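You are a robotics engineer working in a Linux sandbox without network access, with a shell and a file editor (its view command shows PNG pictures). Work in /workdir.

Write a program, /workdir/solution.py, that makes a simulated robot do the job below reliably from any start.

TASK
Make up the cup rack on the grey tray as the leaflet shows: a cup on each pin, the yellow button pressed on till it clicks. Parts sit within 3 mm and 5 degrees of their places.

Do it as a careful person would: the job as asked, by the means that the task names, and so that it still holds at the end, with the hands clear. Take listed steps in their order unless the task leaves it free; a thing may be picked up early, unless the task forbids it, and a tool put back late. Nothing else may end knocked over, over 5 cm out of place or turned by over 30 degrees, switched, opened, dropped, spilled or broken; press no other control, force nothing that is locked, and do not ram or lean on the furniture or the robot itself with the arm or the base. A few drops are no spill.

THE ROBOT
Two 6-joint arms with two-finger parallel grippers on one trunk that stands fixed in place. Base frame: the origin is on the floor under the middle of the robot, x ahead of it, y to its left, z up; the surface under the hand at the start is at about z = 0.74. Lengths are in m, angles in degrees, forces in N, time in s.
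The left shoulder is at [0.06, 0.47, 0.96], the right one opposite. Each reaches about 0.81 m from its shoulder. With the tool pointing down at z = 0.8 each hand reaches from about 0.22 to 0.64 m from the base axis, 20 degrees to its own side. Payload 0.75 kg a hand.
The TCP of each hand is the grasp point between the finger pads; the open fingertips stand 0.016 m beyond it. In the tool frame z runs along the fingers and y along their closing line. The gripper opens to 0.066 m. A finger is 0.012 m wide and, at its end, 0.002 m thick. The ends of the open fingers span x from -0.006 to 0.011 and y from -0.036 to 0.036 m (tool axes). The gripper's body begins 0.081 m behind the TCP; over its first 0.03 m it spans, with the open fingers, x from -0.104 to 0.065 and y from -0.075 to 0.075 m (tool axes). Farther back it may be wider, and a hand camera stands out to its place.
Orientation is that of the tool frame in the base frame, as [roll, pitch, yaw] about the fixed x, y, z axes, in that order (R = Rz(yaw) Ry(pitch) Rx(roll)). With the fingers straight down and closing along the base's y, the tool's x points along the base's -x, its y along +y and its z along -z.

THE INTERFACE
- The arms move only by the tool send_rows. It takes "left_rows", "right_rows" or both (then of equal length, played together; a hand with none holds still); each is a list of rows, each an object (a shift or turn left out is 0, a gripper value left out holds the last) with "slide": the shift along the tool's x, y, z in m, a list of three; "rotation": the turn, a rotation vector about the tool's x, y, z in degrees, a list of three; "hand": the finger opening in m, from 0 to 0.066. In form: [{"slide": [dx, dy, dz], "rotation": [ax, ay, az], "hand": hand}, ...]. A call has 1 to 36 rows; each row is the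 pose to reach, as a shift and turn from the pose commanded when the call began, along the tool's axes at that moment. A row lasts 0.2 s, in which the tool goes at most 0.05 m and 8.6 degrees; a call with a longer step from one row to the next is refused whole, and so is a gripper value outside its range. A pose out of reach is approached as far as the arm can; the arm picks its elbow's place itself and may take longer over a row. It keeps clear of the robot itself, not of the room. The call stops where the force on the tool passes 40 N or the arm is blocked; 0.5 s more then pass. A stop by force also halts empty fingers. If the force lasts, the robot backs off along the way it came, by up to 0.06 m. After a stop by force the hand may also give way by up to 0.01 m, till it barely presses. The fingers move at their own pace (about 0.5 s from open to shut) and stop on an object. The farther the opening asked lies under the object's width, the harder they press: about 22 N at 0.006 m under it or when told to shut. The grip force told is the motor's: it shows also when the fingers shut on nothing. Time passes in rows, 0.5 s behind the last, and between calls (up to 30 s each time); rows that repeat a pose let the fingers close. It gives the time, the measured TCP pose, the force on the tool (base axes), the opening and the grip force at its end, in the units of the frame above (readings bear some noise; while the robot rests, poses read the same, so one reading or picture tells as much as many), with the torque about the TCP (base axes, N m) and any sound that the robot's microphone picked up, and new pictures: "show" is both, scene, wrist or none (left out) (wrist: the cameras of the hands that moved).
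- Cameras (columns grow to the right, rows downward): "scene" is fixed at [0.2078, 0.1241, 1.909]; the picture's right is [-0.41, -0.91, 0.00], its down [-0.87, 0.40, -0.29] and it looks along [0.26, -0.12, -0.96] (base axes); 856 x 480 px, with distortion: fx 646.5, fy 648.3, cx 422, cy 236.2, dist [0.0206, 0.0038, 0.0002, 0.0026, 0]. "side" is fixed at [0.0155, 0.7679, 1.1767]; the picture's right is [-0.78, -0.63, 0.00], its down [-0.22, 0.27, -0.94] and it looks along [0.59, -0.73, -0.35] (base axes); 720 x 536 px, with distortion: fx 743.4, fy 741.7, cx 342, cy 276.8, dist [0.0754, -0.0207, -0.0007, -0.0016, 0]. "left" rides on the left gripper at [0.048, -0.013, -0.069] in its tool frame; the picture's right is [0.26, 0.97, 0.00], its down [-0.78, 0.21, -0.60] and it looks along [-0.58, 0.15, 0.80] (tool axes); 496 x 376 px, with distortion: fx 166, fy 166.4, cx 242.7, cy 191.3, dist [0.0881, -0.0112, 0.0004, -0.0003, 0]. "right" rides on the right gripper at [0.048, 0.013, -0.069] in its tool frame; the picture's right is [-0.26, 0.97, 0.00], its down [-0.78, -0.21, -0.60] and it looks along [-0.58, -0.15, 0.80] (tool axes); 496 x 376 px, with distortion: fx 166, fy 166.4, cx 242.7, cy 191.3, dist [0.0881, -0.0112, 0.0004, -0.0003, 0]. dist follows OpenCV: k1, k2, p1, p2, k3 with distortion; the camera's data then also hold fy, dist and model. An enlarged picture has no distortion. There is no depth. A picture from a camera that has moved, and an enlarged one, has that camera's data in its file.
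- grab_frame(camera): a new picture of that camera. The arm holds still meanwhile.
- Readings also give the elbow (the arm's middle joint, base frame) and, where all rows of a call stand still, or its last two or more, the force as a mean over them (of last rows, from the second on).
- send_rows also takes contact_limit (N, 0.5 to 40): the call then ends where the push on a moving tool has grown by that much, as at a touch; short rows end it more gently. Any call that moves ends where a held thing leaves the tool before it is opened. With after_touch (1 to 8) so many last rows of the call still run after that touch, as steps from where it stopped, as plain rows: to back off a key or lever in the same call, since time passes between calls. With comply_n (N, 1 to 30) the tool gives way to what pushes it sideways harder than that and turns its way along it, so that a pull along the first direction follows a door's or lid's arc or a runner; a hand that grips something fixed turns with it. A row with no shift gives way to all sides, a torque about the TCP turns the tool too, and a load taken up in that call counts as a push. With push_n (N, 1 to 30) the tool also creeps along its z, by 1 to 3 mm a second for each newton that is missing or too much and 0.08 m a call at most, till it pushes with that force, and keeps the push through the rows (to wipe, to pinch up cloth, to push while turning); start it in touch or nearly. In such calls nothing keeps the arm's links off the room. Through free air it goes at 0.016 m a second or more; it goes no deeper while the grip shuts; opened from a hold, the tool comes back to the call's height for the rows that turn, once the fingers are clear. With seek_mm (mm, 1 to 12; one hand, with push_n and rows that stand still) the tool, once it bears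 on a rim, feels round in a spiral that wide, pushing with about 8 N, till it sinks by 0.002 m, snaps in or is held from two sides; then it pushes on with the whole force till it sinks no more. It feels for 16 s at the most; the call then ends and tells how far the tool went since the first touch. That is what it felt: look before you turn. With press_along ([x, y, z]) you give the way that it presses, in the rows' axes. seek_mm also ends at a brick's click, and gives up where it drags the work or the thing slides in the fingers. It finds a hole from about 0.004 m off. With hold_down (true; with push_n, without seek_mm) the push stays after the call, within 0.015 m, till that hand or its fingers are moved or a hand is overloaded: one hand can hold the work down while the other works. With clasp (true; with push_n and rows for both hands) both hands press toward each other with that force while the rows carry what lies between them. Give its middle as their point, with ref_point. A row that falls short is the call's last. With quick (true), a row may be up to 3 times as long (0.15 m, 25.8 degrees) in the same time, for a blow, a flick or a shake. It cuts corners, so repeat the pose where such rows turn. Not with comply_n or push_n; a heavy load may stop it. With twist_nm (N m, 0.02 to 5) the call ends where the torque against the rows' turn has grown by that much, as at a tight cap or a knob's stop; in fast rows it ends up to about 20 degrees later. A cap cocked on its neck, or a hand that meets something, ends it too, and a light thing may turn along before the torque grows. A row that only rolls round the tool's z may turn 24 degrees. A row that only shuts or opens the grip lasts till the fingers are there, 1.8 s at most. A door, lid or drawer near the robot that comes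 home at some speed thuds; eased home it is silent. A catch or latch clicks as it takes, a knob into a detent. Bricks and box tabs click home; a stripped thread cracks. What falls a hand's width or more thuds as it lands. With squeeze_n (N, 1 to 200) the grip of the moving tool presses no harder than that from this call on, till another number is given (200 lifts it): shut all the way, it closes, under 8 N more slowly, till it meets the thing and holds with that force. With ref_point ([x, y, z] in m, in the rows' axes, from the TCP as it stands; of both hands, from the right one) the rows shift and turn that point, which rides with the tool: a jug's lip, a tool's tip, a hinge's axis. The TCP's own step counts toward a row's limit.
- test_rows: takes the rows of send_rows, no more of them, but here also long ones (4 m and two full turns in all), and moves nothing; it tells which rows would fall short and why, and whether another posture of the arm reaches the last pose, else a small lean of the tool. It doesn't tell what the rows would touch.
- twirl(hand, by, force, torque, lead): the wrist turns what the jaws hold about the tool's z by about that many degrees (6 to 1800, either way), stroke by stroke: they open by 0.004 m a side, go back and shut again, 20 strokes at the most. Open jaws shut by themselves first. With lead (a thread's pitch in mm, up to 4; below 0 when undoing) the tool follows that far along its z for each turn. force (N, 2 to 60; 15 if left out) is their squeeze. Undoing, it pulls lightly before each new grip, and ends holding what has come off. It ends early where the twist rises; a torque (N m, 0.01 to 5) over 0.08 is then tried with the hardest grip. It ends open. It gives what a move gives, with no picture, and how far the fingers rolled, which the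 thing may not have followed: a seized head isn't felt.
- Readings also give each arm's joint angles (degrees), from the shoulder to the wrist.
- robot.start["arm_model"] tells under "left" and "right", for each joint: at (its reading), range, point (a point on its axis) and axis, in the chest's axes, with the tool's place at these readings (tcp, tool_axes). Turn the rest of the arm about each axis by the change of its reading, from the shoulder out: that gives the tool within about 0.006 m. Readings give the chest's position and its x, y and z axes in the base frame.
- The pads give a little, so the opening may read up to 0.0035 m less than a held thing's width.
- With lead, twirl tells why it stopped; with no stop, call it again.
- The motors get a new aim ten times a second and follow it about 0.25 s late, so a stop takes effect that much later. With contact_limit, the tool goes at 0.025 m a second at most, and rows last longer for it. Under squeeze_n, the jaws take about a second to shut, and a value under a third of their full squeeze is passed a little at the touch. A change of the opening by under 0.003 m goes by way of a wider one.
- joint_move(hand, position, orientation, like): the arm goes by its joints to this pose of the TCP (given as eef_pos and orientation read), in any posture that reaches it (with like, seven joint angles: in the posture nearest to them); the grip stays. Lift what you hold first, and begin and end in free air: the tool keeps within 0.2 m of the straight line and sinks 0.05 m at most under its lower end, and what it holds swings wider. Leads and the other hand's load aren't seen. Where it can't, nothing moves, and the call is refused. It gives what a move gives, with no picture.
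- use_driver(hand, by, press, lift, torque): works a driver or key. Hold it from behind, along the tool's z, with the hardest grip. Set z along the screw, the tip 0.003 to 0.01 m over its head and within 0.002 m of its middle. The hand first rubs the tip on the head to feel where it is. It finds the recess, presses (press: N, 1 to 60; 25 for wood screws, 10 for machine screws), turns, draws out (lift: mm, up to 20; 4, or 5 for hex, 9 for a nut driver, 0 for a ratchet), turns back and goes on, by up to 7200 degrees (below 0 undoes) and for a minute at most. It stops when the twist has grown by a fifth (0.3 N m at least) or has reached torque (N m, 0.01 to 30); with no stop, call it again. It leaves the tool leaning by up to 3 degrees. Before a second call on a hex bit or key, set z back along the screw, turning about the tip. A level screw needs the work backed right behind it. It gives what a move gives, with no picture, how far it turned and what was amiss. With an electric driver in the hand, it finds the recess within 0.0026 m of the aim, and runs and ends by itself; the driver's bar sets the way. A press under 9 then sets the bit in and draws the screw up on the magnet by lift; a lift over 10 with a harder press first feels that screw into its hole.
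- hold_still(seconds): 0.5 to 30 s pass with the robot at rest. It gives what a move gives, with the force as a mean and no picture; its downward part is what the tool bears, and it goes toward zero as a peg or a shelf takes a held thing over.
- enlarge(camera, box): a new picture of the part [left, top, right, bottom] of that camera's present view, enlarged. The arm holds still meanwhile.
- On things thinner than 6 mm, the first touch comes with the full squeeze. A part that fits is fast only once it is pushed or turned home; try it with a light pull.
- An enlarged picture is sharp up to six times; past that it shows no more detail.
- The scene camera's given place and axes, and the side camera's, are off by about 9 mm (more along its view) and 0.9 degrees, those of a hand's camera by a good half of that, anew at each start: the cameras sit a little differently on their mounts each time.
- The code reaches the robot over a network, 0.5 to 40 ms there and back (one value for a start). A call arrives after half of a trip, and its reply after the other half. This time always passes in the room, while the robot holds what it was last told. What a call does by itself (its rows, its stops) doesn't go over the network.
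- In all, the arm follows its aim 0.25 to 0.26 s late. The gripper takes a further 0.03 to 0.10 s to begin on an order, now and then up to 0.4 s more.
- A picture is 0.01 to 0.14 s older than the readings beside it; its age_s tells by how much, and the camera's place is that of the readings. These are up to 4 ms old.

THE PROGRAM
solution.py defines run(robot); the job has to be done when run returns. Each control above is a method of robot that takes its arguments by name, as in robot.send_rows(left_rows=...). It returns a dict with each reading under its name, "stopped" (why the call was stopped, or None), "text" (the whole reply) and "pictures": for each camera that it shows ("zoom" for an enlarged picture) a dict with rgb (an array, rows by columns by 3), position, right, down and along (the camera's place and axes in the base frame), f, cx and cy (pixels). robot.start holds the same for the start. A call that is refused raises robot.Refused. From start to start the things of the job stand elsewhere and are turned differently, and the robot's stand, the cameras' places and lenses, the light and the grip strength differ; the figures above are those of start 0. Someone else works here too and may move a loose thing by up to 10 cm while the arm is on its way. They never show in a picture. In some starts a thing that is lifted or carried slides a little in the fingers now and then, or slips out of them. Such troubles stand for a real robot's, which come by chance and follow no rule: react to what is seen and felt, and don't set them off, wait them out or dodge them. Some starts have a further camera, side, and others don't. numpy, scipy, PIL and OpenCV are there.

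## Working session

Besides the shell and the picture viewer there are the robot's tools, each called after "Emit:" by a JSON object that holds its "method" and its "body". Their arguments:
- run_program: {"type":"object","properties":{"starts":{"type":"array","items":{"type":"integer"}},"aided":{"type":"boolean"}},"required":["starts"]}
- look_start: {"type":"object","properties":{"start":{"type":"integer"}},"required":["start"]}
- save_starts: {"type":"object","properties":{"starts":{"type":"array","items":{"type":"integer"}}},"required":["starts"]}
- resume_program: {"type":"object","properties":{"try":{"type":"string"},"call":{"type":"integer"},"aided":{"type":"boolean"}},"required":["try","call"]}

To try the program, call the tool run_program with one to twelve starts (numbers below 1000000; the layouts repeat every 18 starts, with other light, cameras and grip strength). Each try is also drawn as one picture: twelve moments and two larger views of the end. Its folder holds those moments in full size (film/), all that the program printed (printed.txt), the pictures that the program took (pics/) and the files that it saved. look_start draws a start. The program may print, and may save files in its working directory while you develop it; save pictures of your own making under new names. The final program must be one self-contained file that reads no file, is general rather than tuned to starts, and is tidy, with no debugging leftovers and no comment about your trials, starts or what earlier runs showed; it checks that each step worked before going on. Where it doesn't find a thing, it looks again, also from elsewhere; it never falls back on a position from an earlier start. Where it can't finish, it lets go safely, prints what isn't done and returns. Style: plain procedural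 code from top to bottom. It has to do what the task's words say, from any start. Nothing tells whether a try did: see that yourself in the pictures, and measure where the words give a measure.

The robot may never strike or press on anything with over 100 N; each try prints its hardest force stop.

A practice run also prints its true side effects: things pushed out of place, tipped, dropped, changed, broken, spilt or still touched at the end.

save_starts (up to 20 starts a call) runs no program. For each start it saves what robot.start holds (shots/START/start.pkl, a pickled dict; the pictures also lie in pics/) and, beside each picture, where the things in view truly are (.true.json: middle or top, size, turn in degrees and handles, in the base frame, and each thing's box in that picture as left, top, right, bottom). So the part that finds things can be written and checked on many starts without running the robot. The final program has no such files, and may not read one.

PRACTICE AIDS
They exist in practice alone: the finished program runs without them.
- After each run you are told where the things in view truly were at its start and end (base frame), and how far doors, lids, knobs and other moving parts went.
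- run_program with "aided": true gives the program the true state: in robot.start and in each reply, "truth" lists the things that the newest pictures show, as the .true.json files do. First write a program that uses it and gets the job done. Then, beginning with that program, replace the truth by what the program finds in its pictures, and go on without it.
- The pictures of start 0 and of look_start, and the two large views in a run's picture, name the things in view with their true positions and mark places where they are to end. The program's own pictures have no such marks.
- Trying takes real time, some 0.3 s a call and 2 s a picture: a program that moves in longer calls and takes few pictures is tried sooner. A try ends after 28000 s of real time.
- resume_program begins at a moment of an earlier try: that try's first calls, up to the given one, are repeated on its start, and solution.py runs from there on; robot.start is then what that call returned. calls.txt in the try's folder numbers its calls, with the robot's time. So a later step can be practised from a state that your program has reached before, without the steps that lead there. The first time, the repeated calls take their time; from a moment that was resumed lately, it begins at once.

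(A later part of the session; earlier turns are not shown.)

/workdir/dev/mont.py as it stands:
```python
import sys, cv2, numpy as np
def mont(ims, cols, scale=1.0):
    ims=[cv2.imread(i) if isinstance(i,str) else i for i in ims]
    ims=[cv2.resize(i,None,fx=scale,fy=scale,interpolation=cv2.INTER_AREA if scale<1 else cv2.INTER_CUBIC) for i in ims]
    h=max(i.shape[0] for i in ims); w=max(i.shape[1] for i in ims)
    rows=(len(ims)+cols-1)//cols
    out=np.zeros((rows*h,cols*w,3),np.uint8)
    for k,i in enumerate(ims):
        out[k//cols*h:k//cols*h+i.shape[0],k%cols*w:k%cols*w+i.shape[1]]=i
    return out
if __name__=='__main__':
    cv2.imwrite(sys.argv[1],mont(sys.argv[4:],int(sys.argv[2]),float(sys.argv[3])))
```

View /workdir/dev/a.png

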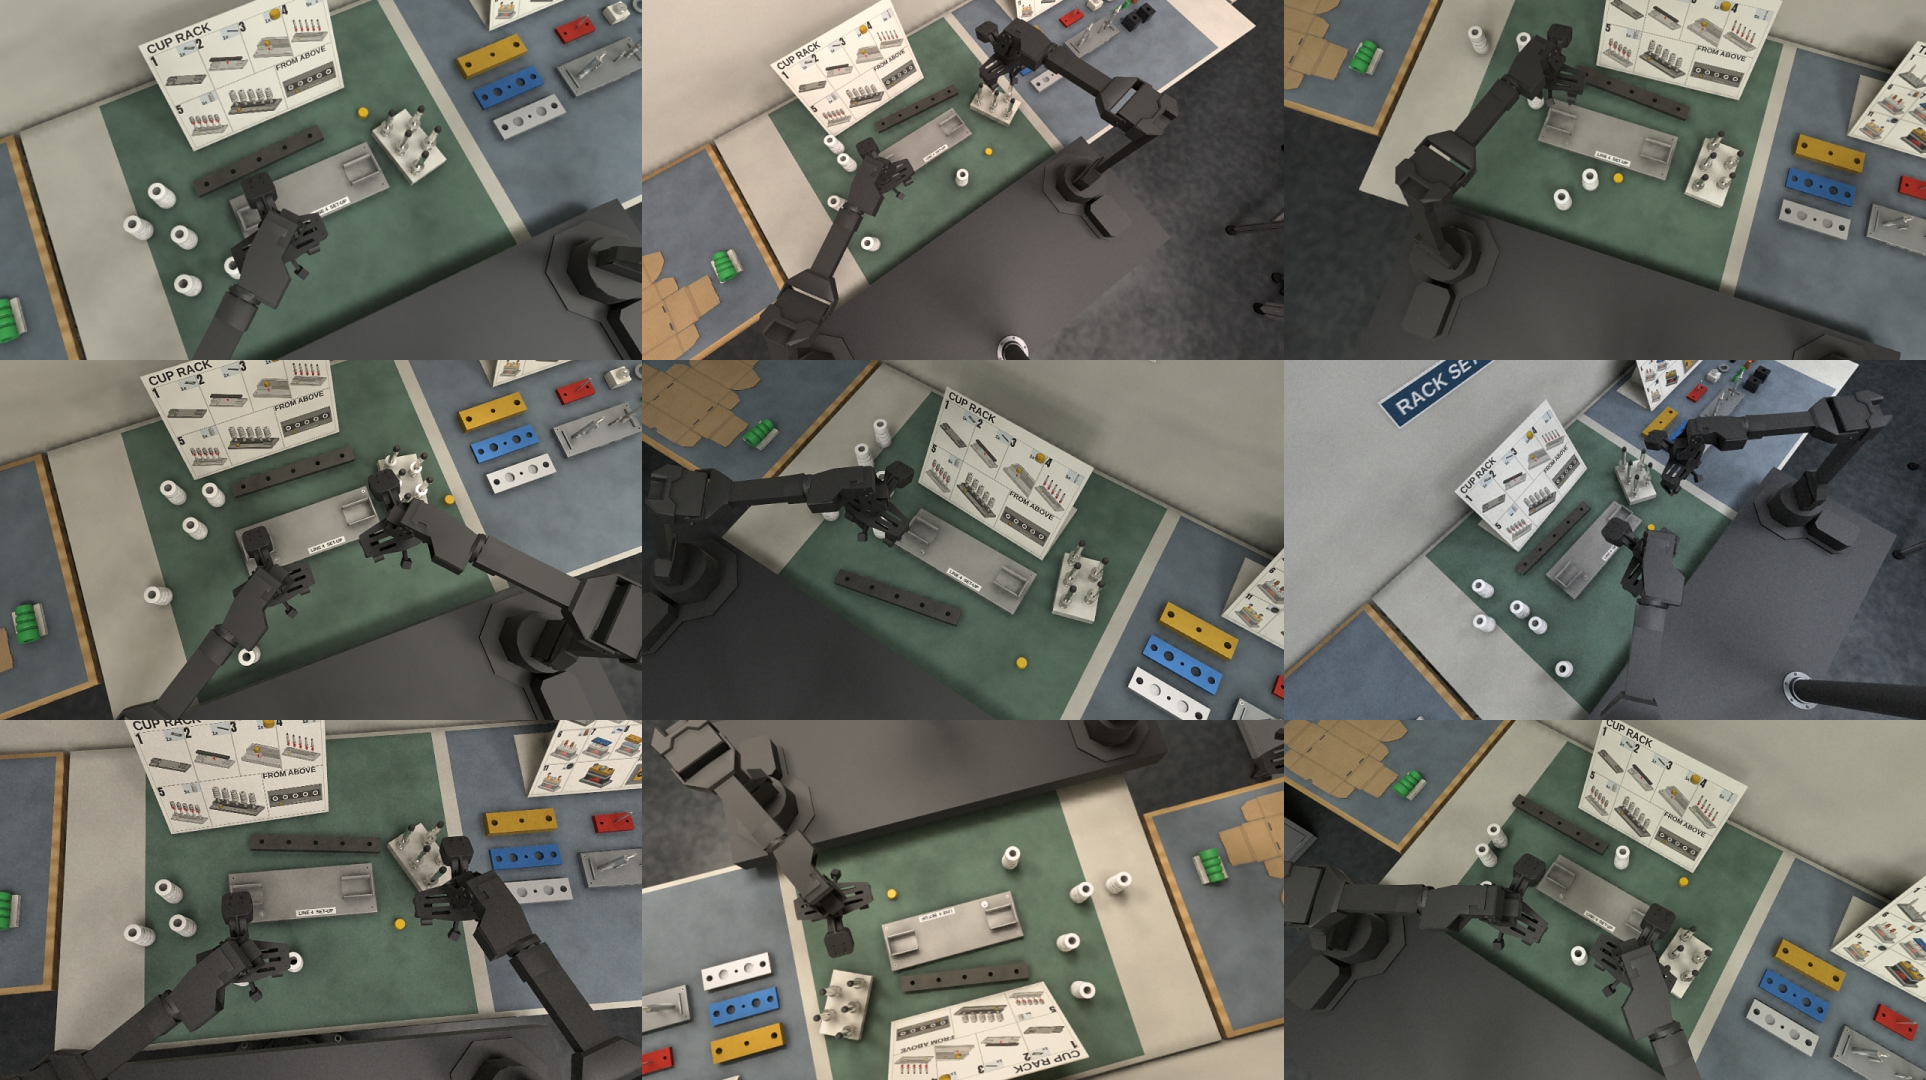

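View /workdir/dev/b.png

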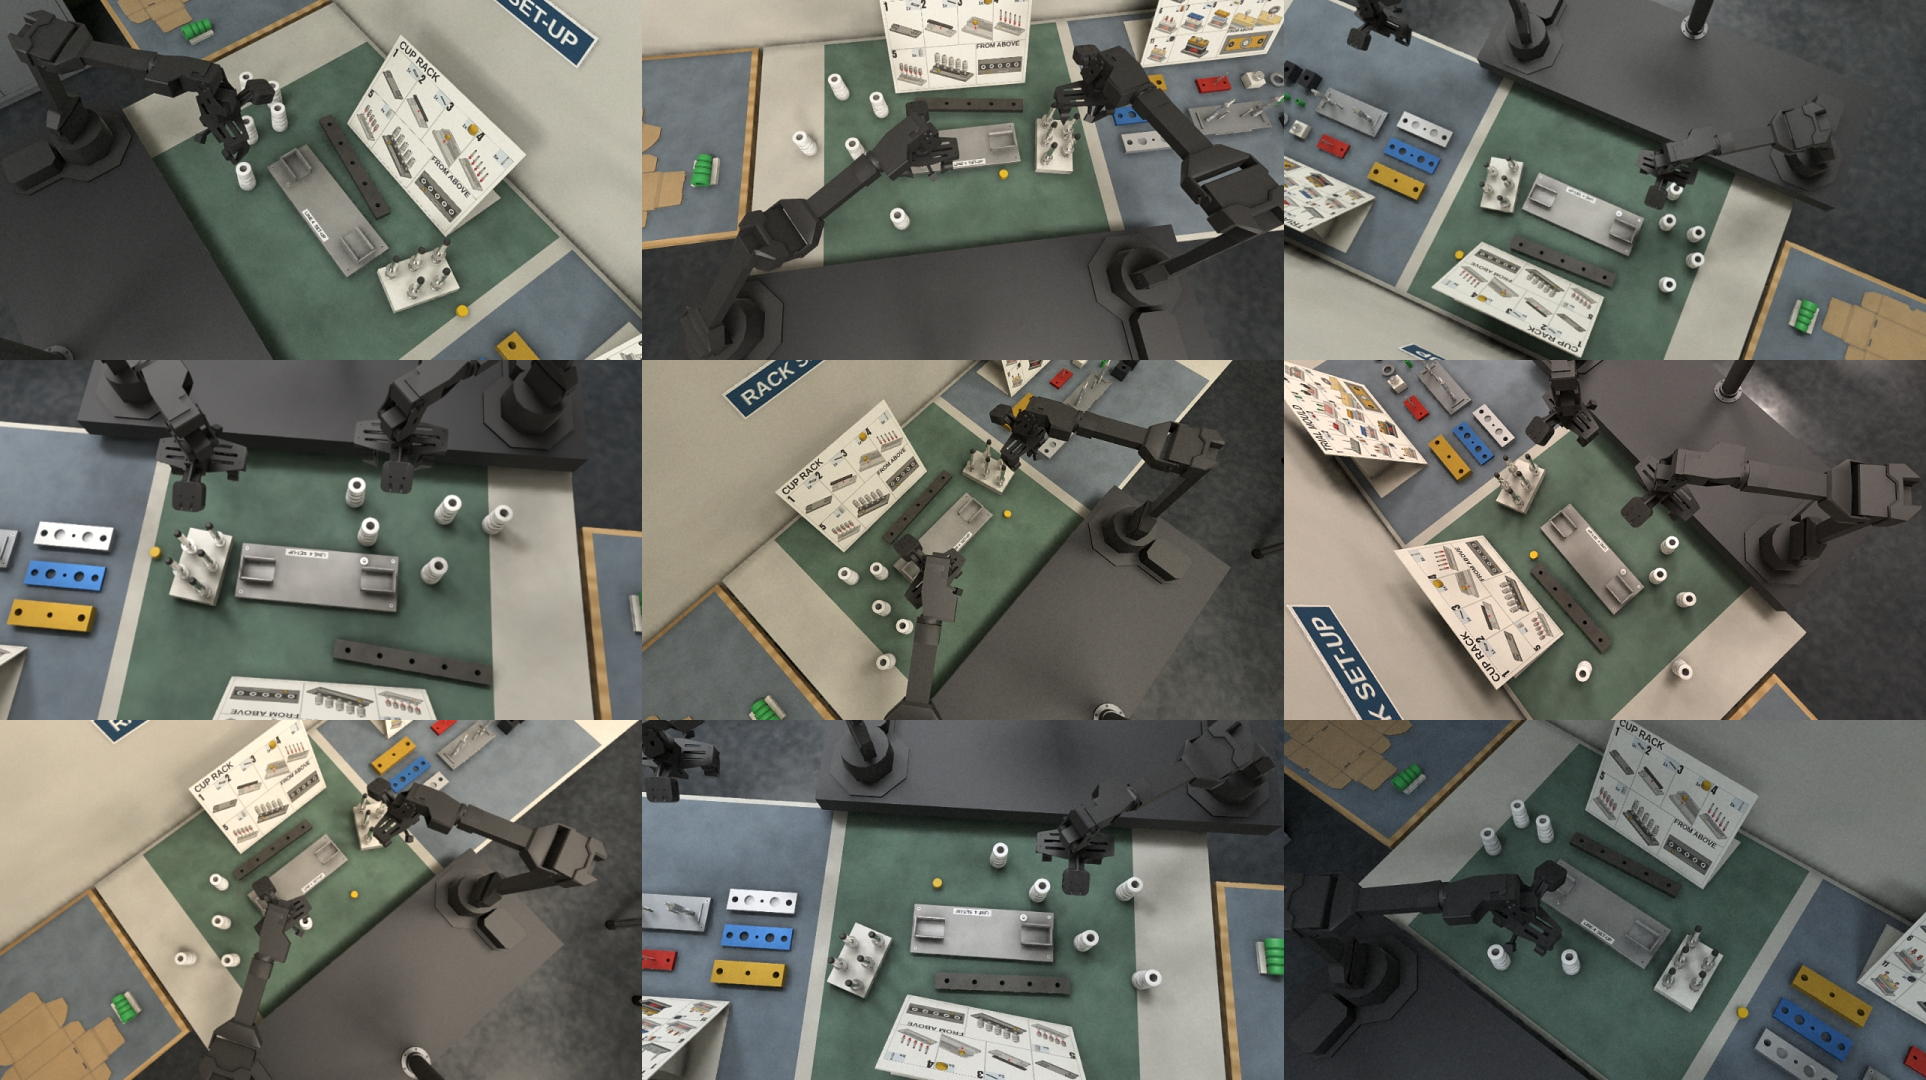

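```bash
cd /workdir; cat > solution.py <<'E'
import numpy as np, cv2
from scipy.spatial.transform import Rotation as Rot
def save(n,p):
    cv2.imwrite(n+'.png',p['rgb'][:,:,::-1]); print(n,p['rgb'].shape,{k:v for k,v in p.items() if k!='rgb'})
def run(robot):
    print([k for k in robot.start], [m for m in dir(robot) if not m.startswith('_')])
    r=robot.send_rows(left_rows=[{'slide':[0.01*i,0.04*i,0]} for i in range(1,11)],show='both')
    print(r['text'])
    for n,c,b in [('leaf','side',[85,105,385,365]),('leaf2','scene',[180,0,460,200]),('tray','scene',[290,180,530,330]),('tray2','side',[285,280,545,430]),('pins','side',[440,180,600,320]),('pins2','scene',[470,130,610,255]),('cups','side',[90,330,330,530]),('btn','side',[380,240,500,330]),('stud','side',[300,320,420,420])]:
        r=robot.enlarge(camera=c,box=b); save(n,r['pictures']['zoom'])
    print(r['text'], list(r))
E
```

```text
(no output)
```

Emit:
{"method": "run_program", "body": {"starts": [0], "aided": true}}

```text
start 0: the program ran to its end; ended at 3 s after 10 calls; force stops 0; side effects: none; picture: runs/003_start0/film.png
truly, at the start (base frame, m): rack bar middle [0.618, 0.09, 0.749], turned -88.0 degrees; mandrel pin middle [0.433, -0.244, 0.824], turned -79.0 degrees; trimmed cup middle [0.619, 0.333, 0.784], turned -4.0 degrees; mandrel pin middle [0.492, -0.233, 0.824], turned -79.0 degrees; trimmed cup middle [0.392, 0.236, 0.784], turned -3.0 degrees; mandrel pin middle [0.551, -0.222, 0.824], turned -79.0 degrees; trimmed cup middle [0.505, 0.319, 0.784], turned 114.0 degrees; mandrel pin middle [0.473, -0.297, 0.824], turned -79.0 degrees; trimmed cup middle [0.401, 0.347, 0.784], turned 14.0 degrees; mandrel pin middle [0.532, -0.286, 0.824], turned -79.0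 degrees; trimmed cup middle [0.569, 0.407, 0.784], turned 164.0 degrees; lot button middle [0.629, -0.202, 0.748], turned -2.0 degrees; grey set-up tray middle [0.488, 0.01, 0.761], turned -90.0 degrees; mould base middle [0.488, -0.83, 0.805], turned -90.0 degrees; core plate middle [0.443, -0.58, 0.749], turned -90.0 degrees; stripper plate middle [0.538, -0.58, 0.745], turned -90.0 degrees
truly, at the end (base frame, m): rack bar middle [0.618, 0.09, 0.749], turned -88.0 degrees; mandrel pin middle [0.433, -0.244, 0.824], turned -79.0 degrees; trimmed cup middle [0.619, 0.333, 0.784], turned -4.0 degrees; mandrel pin middle [0.492, -0.233, 0.824], turned -79.0 degrees; trimmed cup middle [0.392, 0.236, 0.784], turned -3.0 degrees; mandrel pin middle [0.551, -0.222, 0.824], turned -79.0 degrees; trimmed cup middle [0.505, 0.319, 0.784], turned 114.0 degrees; mandrel pin middle [0.473, -0.297, 0.824], turned -79.0 degrees; trimmed cup middle [0.401, 0.347, 0.784], turned 14.0 degrees; mandrel pin middle [0.532, -0.286, 0.824], turned -79.0 degrees; trimmed cup middle [0.569, 0.407, 0.784], turned 164.0 degrees; lot button middle [0.629, -0.202, 0.748], turned -2.0 degrees; mould base middle [0.488, -0.83, 0.805], turned -90.0 degrees; core plate middle [0.443, -0.58, 0.749], turned -90.0 degrees; stripper plate middle [0.538, -0.58, 0.745], turned -90.0 degrees; riser block middle [0.448, -1.005, 0.762], turned -90.0 degrees
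, 0.9599]
chest axes: [[1.0, 0.0, 0.0], [0.0, 1.0, 0.0], [0.0, 0.0, 1.0]]
leaf (540, 720, 3) {'position': array([0.0155, 0.7679, 1.1767]), 'right': array([-0.7799, -0.6259,  0.    ]), 'down': array([-0.2166,  0.2699, -0.9382]), 'along': array([ 0.5872, -0.7317, -0.3461]), 'f': 1545.2, 'cx': 579.6, 'cy': 356.3, 'age_s': 0.12}
leaf2 (479, 856, 3) {'position': array([0.2078, 0.1241, 1.909 ]), 'right': array([-0.4147, -0.9099,  0.    ]), 'down': array([-0.8721,  0.3975, -0.2855]), 'along': array([ 0.2598, -0.1184, -0.9584]), 'f': 1556.8, 'cx': 673.5, 'cy': 565.8, 'age_s': 0.104}
tray (479, 856, 3) {'position': array([0.2078, 0.1241, 1.909 ]), 'right': array([-0.4147, -0.9099,  0.    ]), 'down': array([-0.8721,  0.3975, -0.2855]), 'along': array([ 0.2598, -0.1184, -0.9584]), 'f': 2071.5, 'cx': 466.9, 'cy': 179.5, 'age_s': 0.111}
tray2 (540, 720, 3) {'position': array([0.0155, 0.7679, 1.1767]), 'right': array([-0.7799, -0.6259,  0.    ]), 'down': array([-0.2166,  0.2699, -0.9382]), 'along': array([ 0.5872, -0.7317, -0.3461]), 'f': 2065.7, 'cx': 158.1, 'cy': 52.8, 'age_s': 0.121}
pins (540, 720, 3) {'position': array([0.0155, 0.7679, 1.1767]), 'right': array([-0.7799, -0.6259,  0.    ]), 'down': array([-0.2166,  0.2699, -0.9382]), 'along': array([ 0.5872, -0.7317, -0.3461]), 'f': 2865.1, 'cx': -322.2, 'cy': 373.0, 'age_s': 0.094}
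pins2 (479, 856, 3) {'position': array([0.2078, 0.1241, 1.909 ]), 'right': array([-0.4147, -0.9099,  0.    ]), 'down': array([-0.8721,  0.3975, -0.2855]), 'along': array([ 0.2598, -0.1184, -0.9584]), 'f': 2486.6, 'cx': -24.2, 'cy': 406.8, 'age_s': 0.121}
cups (540, 720, 3) {'position': array([0.0155, 0.7679, 1.1767]), 'right': array([-0.7799, -0.6259,  0.    ]), 'down': array([-0.2166,  0.2699, -0.9382]), 'along': array([ 0.5872, -0.7317, -0.3461]), 'f': 2017.4, 'cx': 714.4, 'cy': -143.5, 'age_s': 0.121}
btn (540, 720, 3) {'position': array([0.0155, 0.7679, 1.1767]), 'right': array([-0.7799, -0.6259,  0.    ]), 'down': array([-0.2166,  0.2699, -0.9382]), 'along': array([ 0.5872, -0.7317, -0.3461]), 'f': 4454.8, 'cx': -226.3, 'cy': 220.7, 'age_s': 0.095}
stud (540, 720, 3) {'position': array([0.0155, 0.7679, 1.1767]), 'right': array([-0.7799, -0.6259,  0.    ]), 'down': array([-0.2166,  0.2699, -0.9382]), 'along': array([ 0.5872, -0.7317, -0.3461]), 'f': 4017.9, 'cx': 262.6, 'cy': -234.1, 'age_s': 0.101}
5.40 times; it has an f, cx and cy of its own ['stopped', 'text', '5.40 times; it has an f, cx and cy of its own', 'truth', 'pictures']
```

```bash
cd /workdir; ls -R runs/003_start0 | head -60; cat runs/003_start0/calls.txt; head -c 1500 runs/003_start0/printed.txt; cd runs/003_start0; python3 ../../dev/mont.py ../../dev/a.png 2 1 leaf.png leaf2.png tray.png tray2.png; python3 ../../dev/mont.py ../../dev/b.png 2 1 pins.png pins2.png cups.png stud.png
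```

```text
runs/003_start0:
btn.png
calls.txt
cups.png
film
film.png
leaf.png
leaf2.png
pics
pins.png
pins2.png
printed.txt
solution.py
stud.png
tray.png
tray2.png

runs/003_start0/film:
00_0s.png
01_0s.png
02_0s.png
03_3s.png
04_3s.png
05_3s.png
06_3s.png
07_3s.png
08_3s.png
09_3s.png
10_3s.png
11_3s.png

runs/003_start0/pics:
000_left.json
000_left.png
000_right.json
000_right.png
000_scene.json
000_scene.png
000_side.json
000_side.png
001_left.json
001_left.png
001_scene.json
001_scene.png
002_zoom.json
002_zoom.png
003_zoom.json
003_zoom.png
004_zoom.json
004_zoom.png
005_zoom.json
005_zoom.png
006_zoom.json
006_zoom.png
007_zoom.json
007_zoom.png
008_zoom.json
008_zoom.png
009_zoom.json
009_zoom.png
1 2.5 s send_rows
2 2.6 s enlarge
3 2.6 s enlarge
4 2.6 s enlarge
5 2.7 s enlarge
6 2.7 s enlarge
7 2.8 s enlarge
8 2.8 s enlarge
9 2.8 s enlarge
10 2.9 s enlarge
['stopped', 'text', 'time', 'left_eef_pos', 'left_orientation', 'left_wrist_force', 'left_wrist_torque', 'left_grip_width', 'left_grip_force', 'left_joint angles', 'left_elbow', 'right_eef_pos', 'right_orientation', 'right_wrist_force', 'right_wrist_torque', 'right_grip_width', 'right_grip_force', 'right_joint angles', 'right_elbow', 'chest position', 'chest axes', 'truth', 'pictures', 'arm_model'] ['Refused', 'start']
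time: 2.5
left_eef_pos: [0.2349, 0.526, 1.0522]
left_orientation: [-179.8, -0.6, -179.9]
left_wrist_force: [3.5, 1.5, 1.1]
left_wrist_torque: [0.06, -0.1, 0.12]
left_grip_width: 0.066
left_grip_force: 0.1
left_joint angles: [-17.8, -33.1, 0.0, 121.6, -0.1, 92.2, -17.7]
left_elbow: [-0.0481, 0.4351, 1.2437]
right_eef_pos: [0.3162, -0.7267, 1.0481]
right_orientation: [178.9, -1.2, 179.9]
right_wrist_force: [-0.7, -0.2, -1.1]
right_wrist_torque: [-0.03, -0.08, 0.05]
right_grip_width: 0.066
right_grip_force: 0.0
right_joint angles: [-45.0, 1.7, 0.0, 90.2, -0.1, 89.7, -44.9]
right_elbow: [0.1081, -0.5179, 1.2579]
left joints allow a turn about the tool's z of: [150.0, -190.0]
chest position: [-0.0, 0.0, 0.9599]
chest axes: [[1.0, 0.0, 0.0], [0.0, 1.0, 0.0], [0.0, 0.0, 1.0]]
leaf (540, 720, 3) {'position': array([0.0155, 0.7679, 1.1767]), 'right': array([-0.7799, -0.6259,  0.    ]), 'down': array([-0.2166,  0.2699, -0.9382]), 'along': array([ 0.5872, -0.7317, -0.3461]), 'f': 1545.2, 'cx': 579.6, 'cy': 356.3, 'age_s': 0.12}
leaf2 (479, 856, 3) {'position': array([0.20
```

View /workdir/dev/a.png

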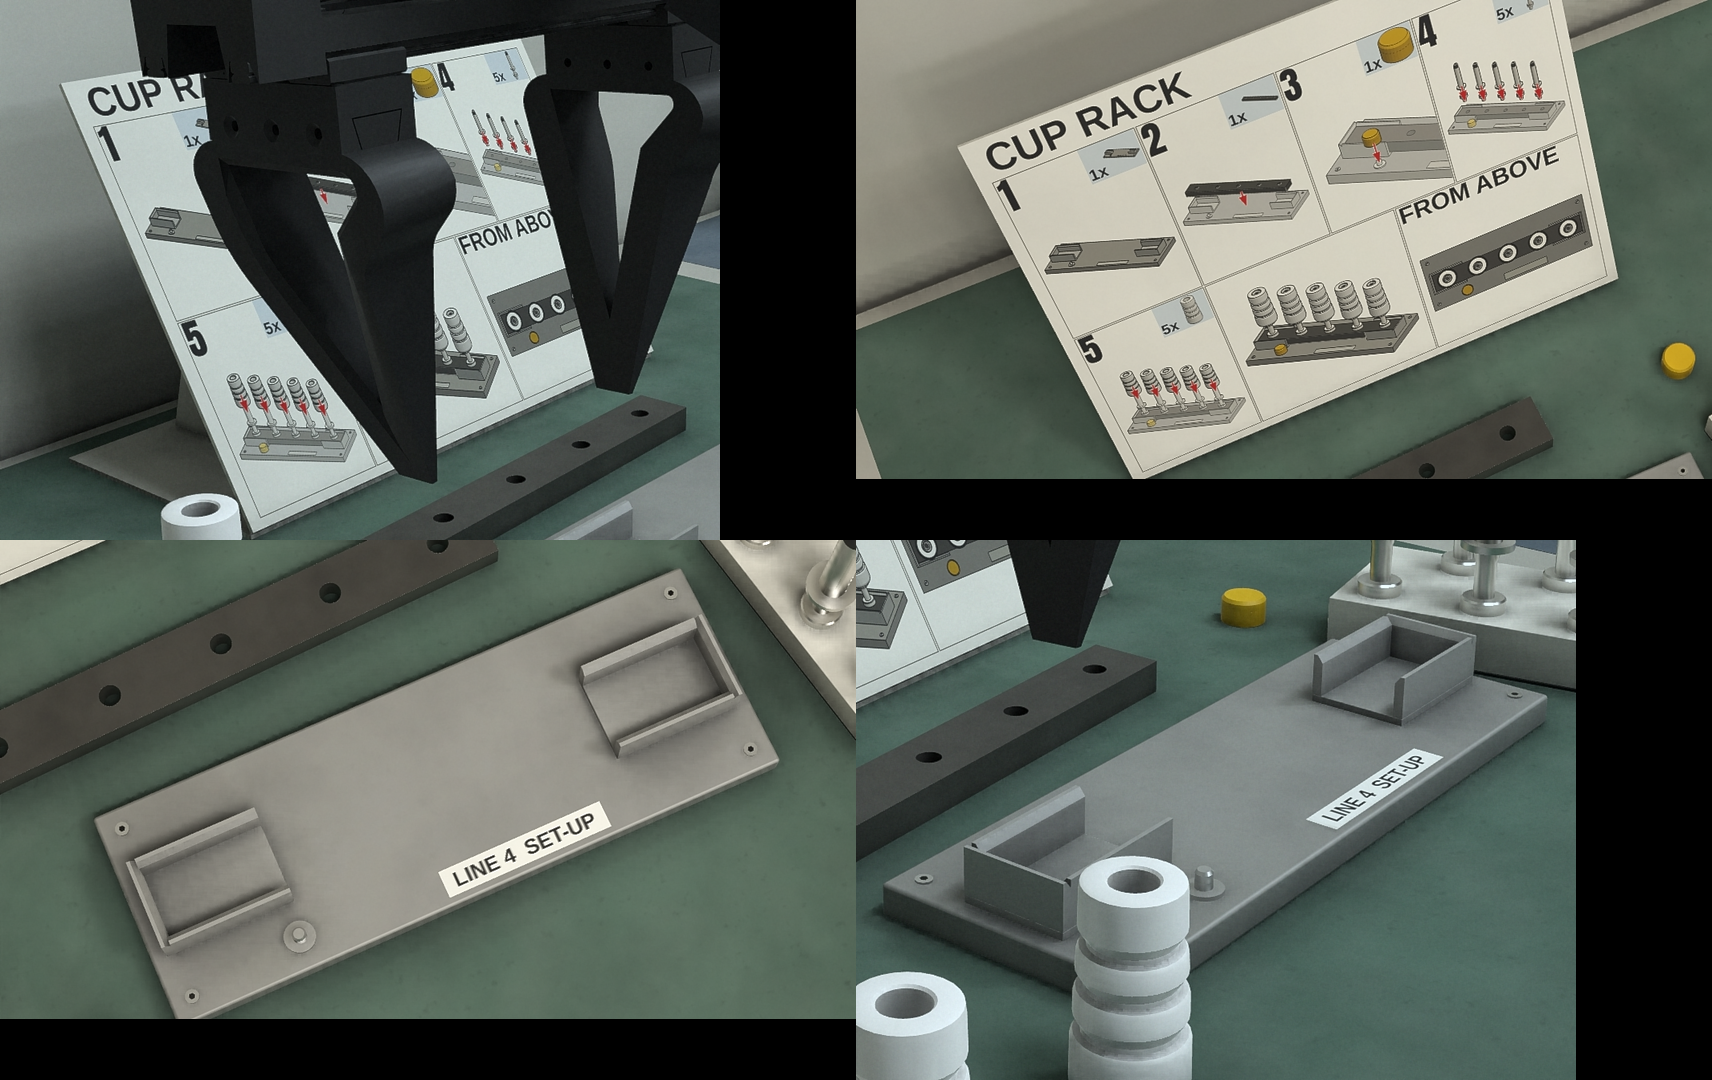

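View /workdir/dev/b.png

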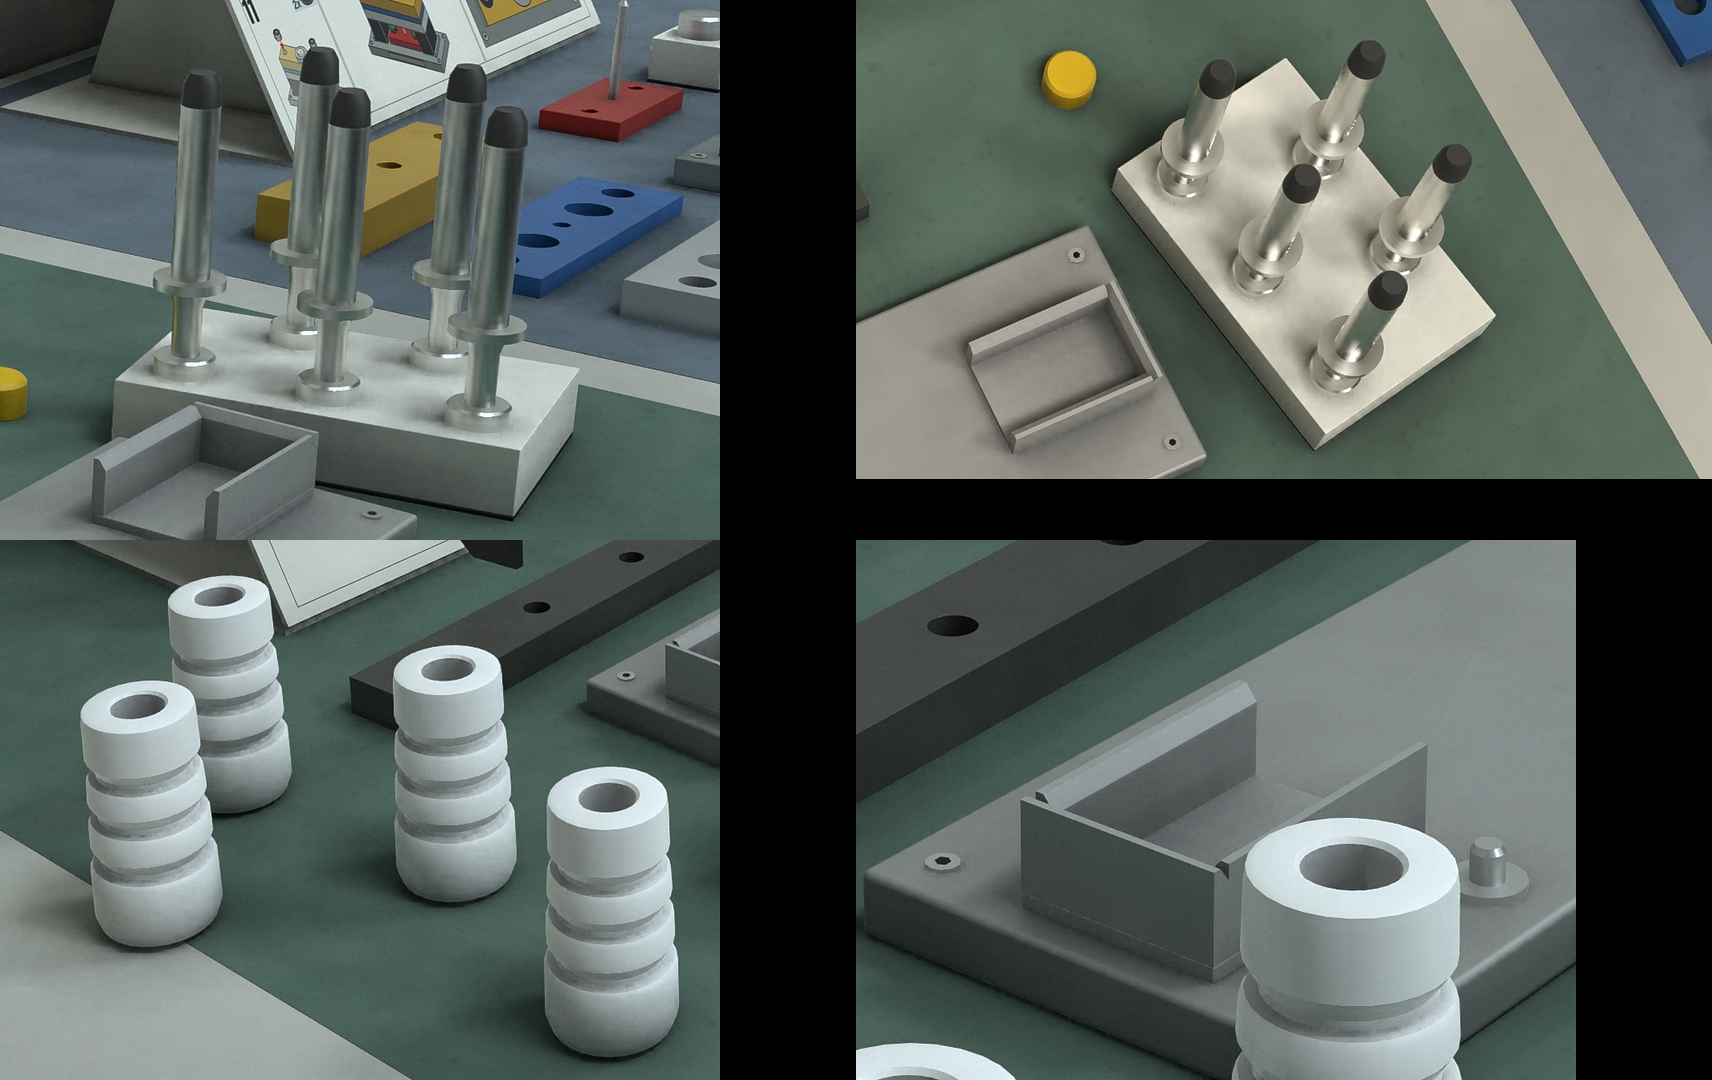

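```bash
cd /workdir; cat > solution.py <<'E'
import numpy as np, cv2, pickle
def run(robot):
    out={}
    for n,c,b in [('l1','side',[95,140,215,230]),('l2','side',[235,115,355,205]),('l3','side',[145,240,265,335]),('l4','side',[215,215,335,305]),('l5','side',[270,200,390,290]),('l6','side',[280,120,340,165])]:
        r=robot.enlarge(camera=c,box=b); cv2.imwrite(n+'.png',r['pictures']['zoom']['rgb'][:,:,::-1]); print(r['text'])
    r=robot.send_rows(left_rows=[{'slide':[0.01*i,0.04*i,-0.015*i]} for i in range(1,11)])
    for n,c,b in [('t1','scene',[295,245,405,335]),('t2','scene',[420,185,530,275]),('t3','scene',[250,150,440,275]),('t4','scene',[290,180,530,330]),('s1','side',[290,310,420,425]),('s2','side',[420,270,540,360]),('s3','side',[200,285,400,405]),('s4','side',[450,185,580,305]),('s5','side',[100,335,200,490]),('s6','side',[270,405,340,530])]:
        r=robot.enlarge(camera=c,box=b); out[n]=r['pictures']['zoom']; cv2.imwrite(n+'.png',r['pictures']['zoom']['rgb'][:,:,::-1]); print(r['text'])
    pickle.dump(out,open('z.pkl','wb'))
    print(r['truth'])
E
```

```text
(no output)
```

Emit:
{"method": "run_program", "body": {"starts": [0], "aided": true}}

```text
start 0: the program ran to its end; ended at 3 s after 17 calls; force stops 0; side effects: none; picture: runs/004_start0/film.png
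truly, at the start (base frame, m): rack bar middle [0.618, 0.09, 0.749], turned -88.0 degrees; mandrel pin middle [0.433, -0.244, 0.824], turned -79.0 degrees; trimmed cup middle [0.619, 0.333, 0.784], turned -4.0 degrees; mandrel pin middle [0.492, -0.233, 0.824], turned -79.0 degrees; trimmed cup middle [0.392, 0.236, 0.784], turned -3.0 degrees; mandrel pin middle [0.551, -0.222, 0.824], turned -79.0 degrees; trimmed cup middle [0.505, 0.319, 0.784], turned 114.0 degrees; mandrel pin middle [0.473, -0.297, 0.824], turned -79.0 degrees; trimmed cup middle [0.401, 0.347, 0.784], turned 14.0 degrees; mandrel pin middle [0.532, -0.286, 0.824], turned -79.0 degrees; trimmed cup middle [0.569, 0.407, 0.784], turned 164.0 degrees; lot button middle [0.629, -0.202, 0.748], turned -2.0 degrees; grey set-up tray middle [0.488, 0.01, 0.761], turned -90.0 degrees; mould base middle [0.488, -0.83, 0.805], turned -90.0 degrees; core plate middle [0.443, -0.58, 0.749], turned -90.0 degrees; stripper plate middle [0.538, -0.58, 0.745], turned -90.0 degrees
truly, at the end (base frame, m): rack bar middle [0.618, 0.09, 0.749], turned -88.0 degrees; mandrel pin middle [0.433, -0.244, 0.824], turned -79.0 degrees; trimmed cup middle [0.619, 0.333, 0.784], turned -4.0 degrees; mandrel pin middle [0.492, -0.233, 0.824], turned -79.0 degrees; trimmed cup middle [0.392, 0.236, 0.784], turned -3.0 degrees; mandrel pin middle [0.551, -0.222, 0.824], turned -79.0 degrees; trimmed cup middle [0.505, 0.319, 0.784], turned 114.0 degrees; mandrel pin middle [0.473, -0.297, 0.824], turned -79.0 degrees; trimmed cup middle [0.401, 0.347, 0.784], turned 14.0 degrees; mandrel pin middle [0.532, -0.286, 0.824], turned -79.0 degrees; trimmed cup middle [0.569, 0.407, 0.784], turned 164.0 degrees; lot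 button middle [0.629, -0.202, 0.748], turned -2.0 degrees; mould base middle [0.488, -0.83, 0.805], turned -90.0 degrees; core plate middle [0.443, -0.58, 0.749], turned -90.0 degrees; stripper plate middle [0.538, -0.58, 0.745], turned -90.0 degrees; riser block middle [0.448, -1.005, 0.762], turned -90.0 degrees
times; it has an f, cx and cy of its own
3.61 times; it has an f, cx and cy of its own
4.50 times; it has an f, cx and cy of its own
3.51 times; it has an f, cx and cy of its own
4.37 times; it has an f, cx and cy of its own
[{'name': 'rack bar', 'centre': [0.618, 0.09, 0.749], 'size': [0.34, 0.04, 0.018], 'yaw': -88.0, 'tilt': 0, 'foot_top_z': [0.74, 0.758]}, {'name': 'mandrel pin', 'centre': [0.433, -0.244, 0.824], 'size': [0.03, 0.03, 0.143], 'yaw': -79.0, 'tilt': 0, 'foot_top_z': [0.753, 0.896]}, {'name': 'trimmed cup', 'centre': [0.619, 0.333, 0.784], 'size': [0.046, 0.046, 0.088], 'yaw': -4.0, 'tilt': 0, 'foot_top_z': [0.74, 0.828]}, {'name': 'mandrel pin', 'centre': [0.492, -0.233, 0.824], 'size': [0.03, 0.03, 0.143], 'yaw': -79.0, 'tilt': 0, 'foot_top_z': [0.753, 0.896]}, {'name': 'trimmed cup', 'centre': [0.392, 0.236, 0.784], 'size': [0.046, 0.046, 0.088], 'yaw': -3.0, 'tilt': 0, 'foot_top_z': [0.74, 0.828]}, {'name': 'mandrel pin', 'centre': [0.551, -0.222, 0.824], 'size': [0.03, 0.03, 0.143], 'yaw': -79.0, 'tilt': 0, 'foot_top_z': [0.753, 0.896]}, {'name': 'trimmed cup', 'centre': [0.505, 0.319, 0.784], 'size': [0.046, 0.046, 0.088], 'yaw': 114.0, 'tilt': 0, 'foot_top_z': [0.74, 0.828]}, {'name': 'mandrel pin', 'centre': [0.473, -0.297, 0.824], 'size': [0.03, 0.03, 0.143], 'yaw': -79.0, 'tilt': 0, 'foot_top_z': [0.753, 0.896]}, {'name': 'trimmed cup', 'centre': [0.401, 0.347, 0.784], 'size': [0.046, 0.046, 0.088], 'yaw': 14.0, 'tilt': 0, 'foot_top_z':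 [0.74, 0.828]}, {'name': 'mandrel pin', 'centre': [0.532, -0.286, 0.824], 'size': [0.03, 0.03, 0.143], 'yaw': -79.0, 'tilt': 0, 'foot_top_z': [0.753, 0.896]}, {'name': 'trimmed cup', 'centre': [0.569, 0.407, 0.784], 'size': [0.046, 0.046, 0.088], 'yaw': 164.0, 'tilt': 0, 'foot_top_z': [0.74, 0.828]}, {'name': 'lot button', 'centre': [0.629, -0.202, 0.748], 'size': [0.026, 0.026, 0.016], 'yaw': -2.0, 'tilt': 0, 'foot_top_z': [0.74, 0.756]}, {'name': 'mould base', 'centre': [0.488, -0.83, 0.805], 'size': [0.224, 0.092, 0.13], 'yaw': -90.0, 'tilt': 0, 'foot_top_z': [0.74, 0.87]}, {'name': 'core plate', 'centre': [0.443, -0.58, 0.749], 'size': [0.18, 0.056, 0.018], 'yaw': -90.0, 'tilt': 0, 'foot_top_z': [0.74, 0.758]}, {'name': 'stripper plate', 'centre': [0.538, -0.58, 0.745], 'size': [0.18, 0.056, 0.01], 'yaw': -90.0, 'tilt': 0, 'foot_top_z': [0.74, 0.75]}, {'name': 'riser block', 'centre': [0.448, -1.005, 0.762], 'size': [0.036, 0.056, 0.044], 'yaw': -90.0, 'tilt': 0, 'foot_top_z': [0.74, 0.784]}]
```

```bash
cd /workdir/runs/004_start0; python3 ../../dev/mont.py ../../dev/a.png 3 0.85 l1.png l2.png l3.png l4.png l5.png l6.png; python3 -c "
import cv2; print(cv2.imread('film.png').shape)"
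```

```text
(1000, 1280, 3)
```

View /workdir/dev/a.png

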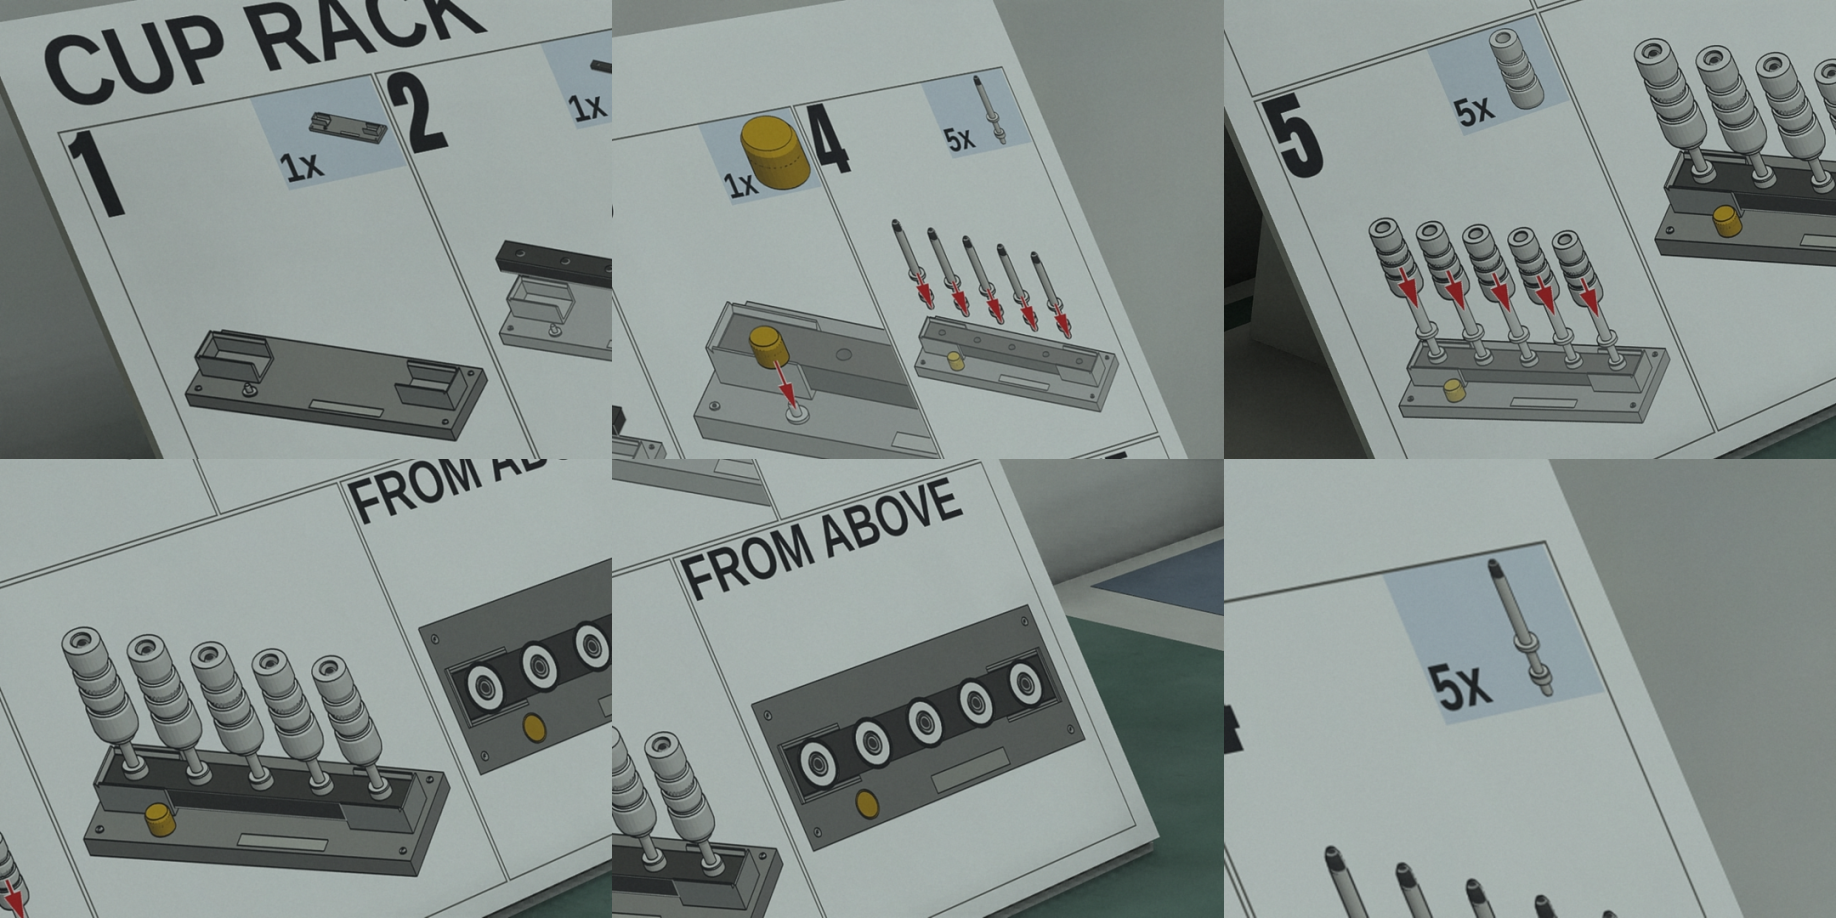

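View /workdir/runs/004_start0/film.png

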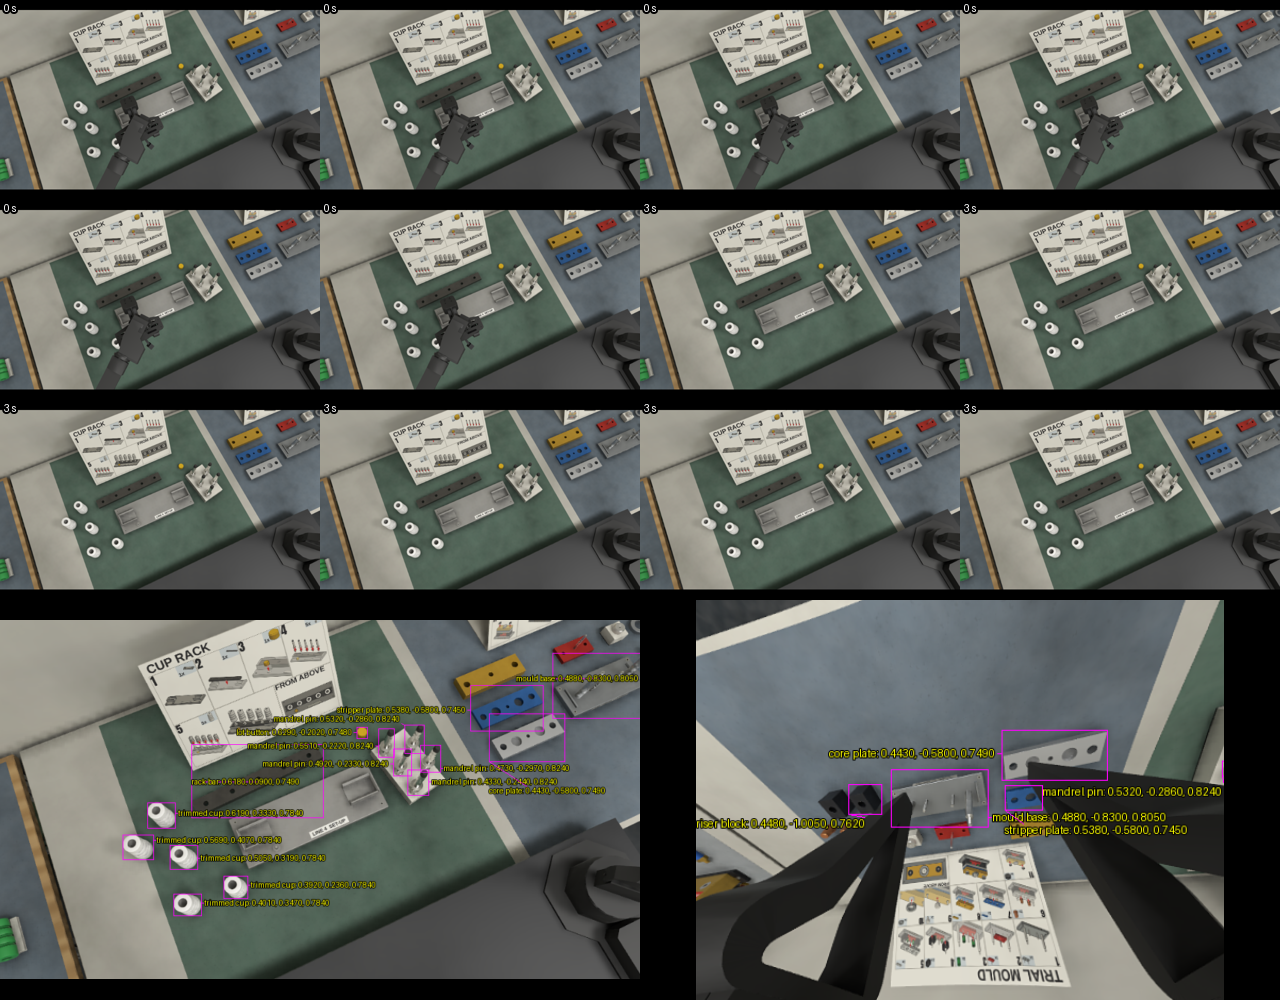

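```bash
cd /workdir/runs/004_start0; python3 ../../dev/mont.py ../../dev/a.png 2 1 t1.png t2.png s1.png s2.png
```

```text
(no output)
```

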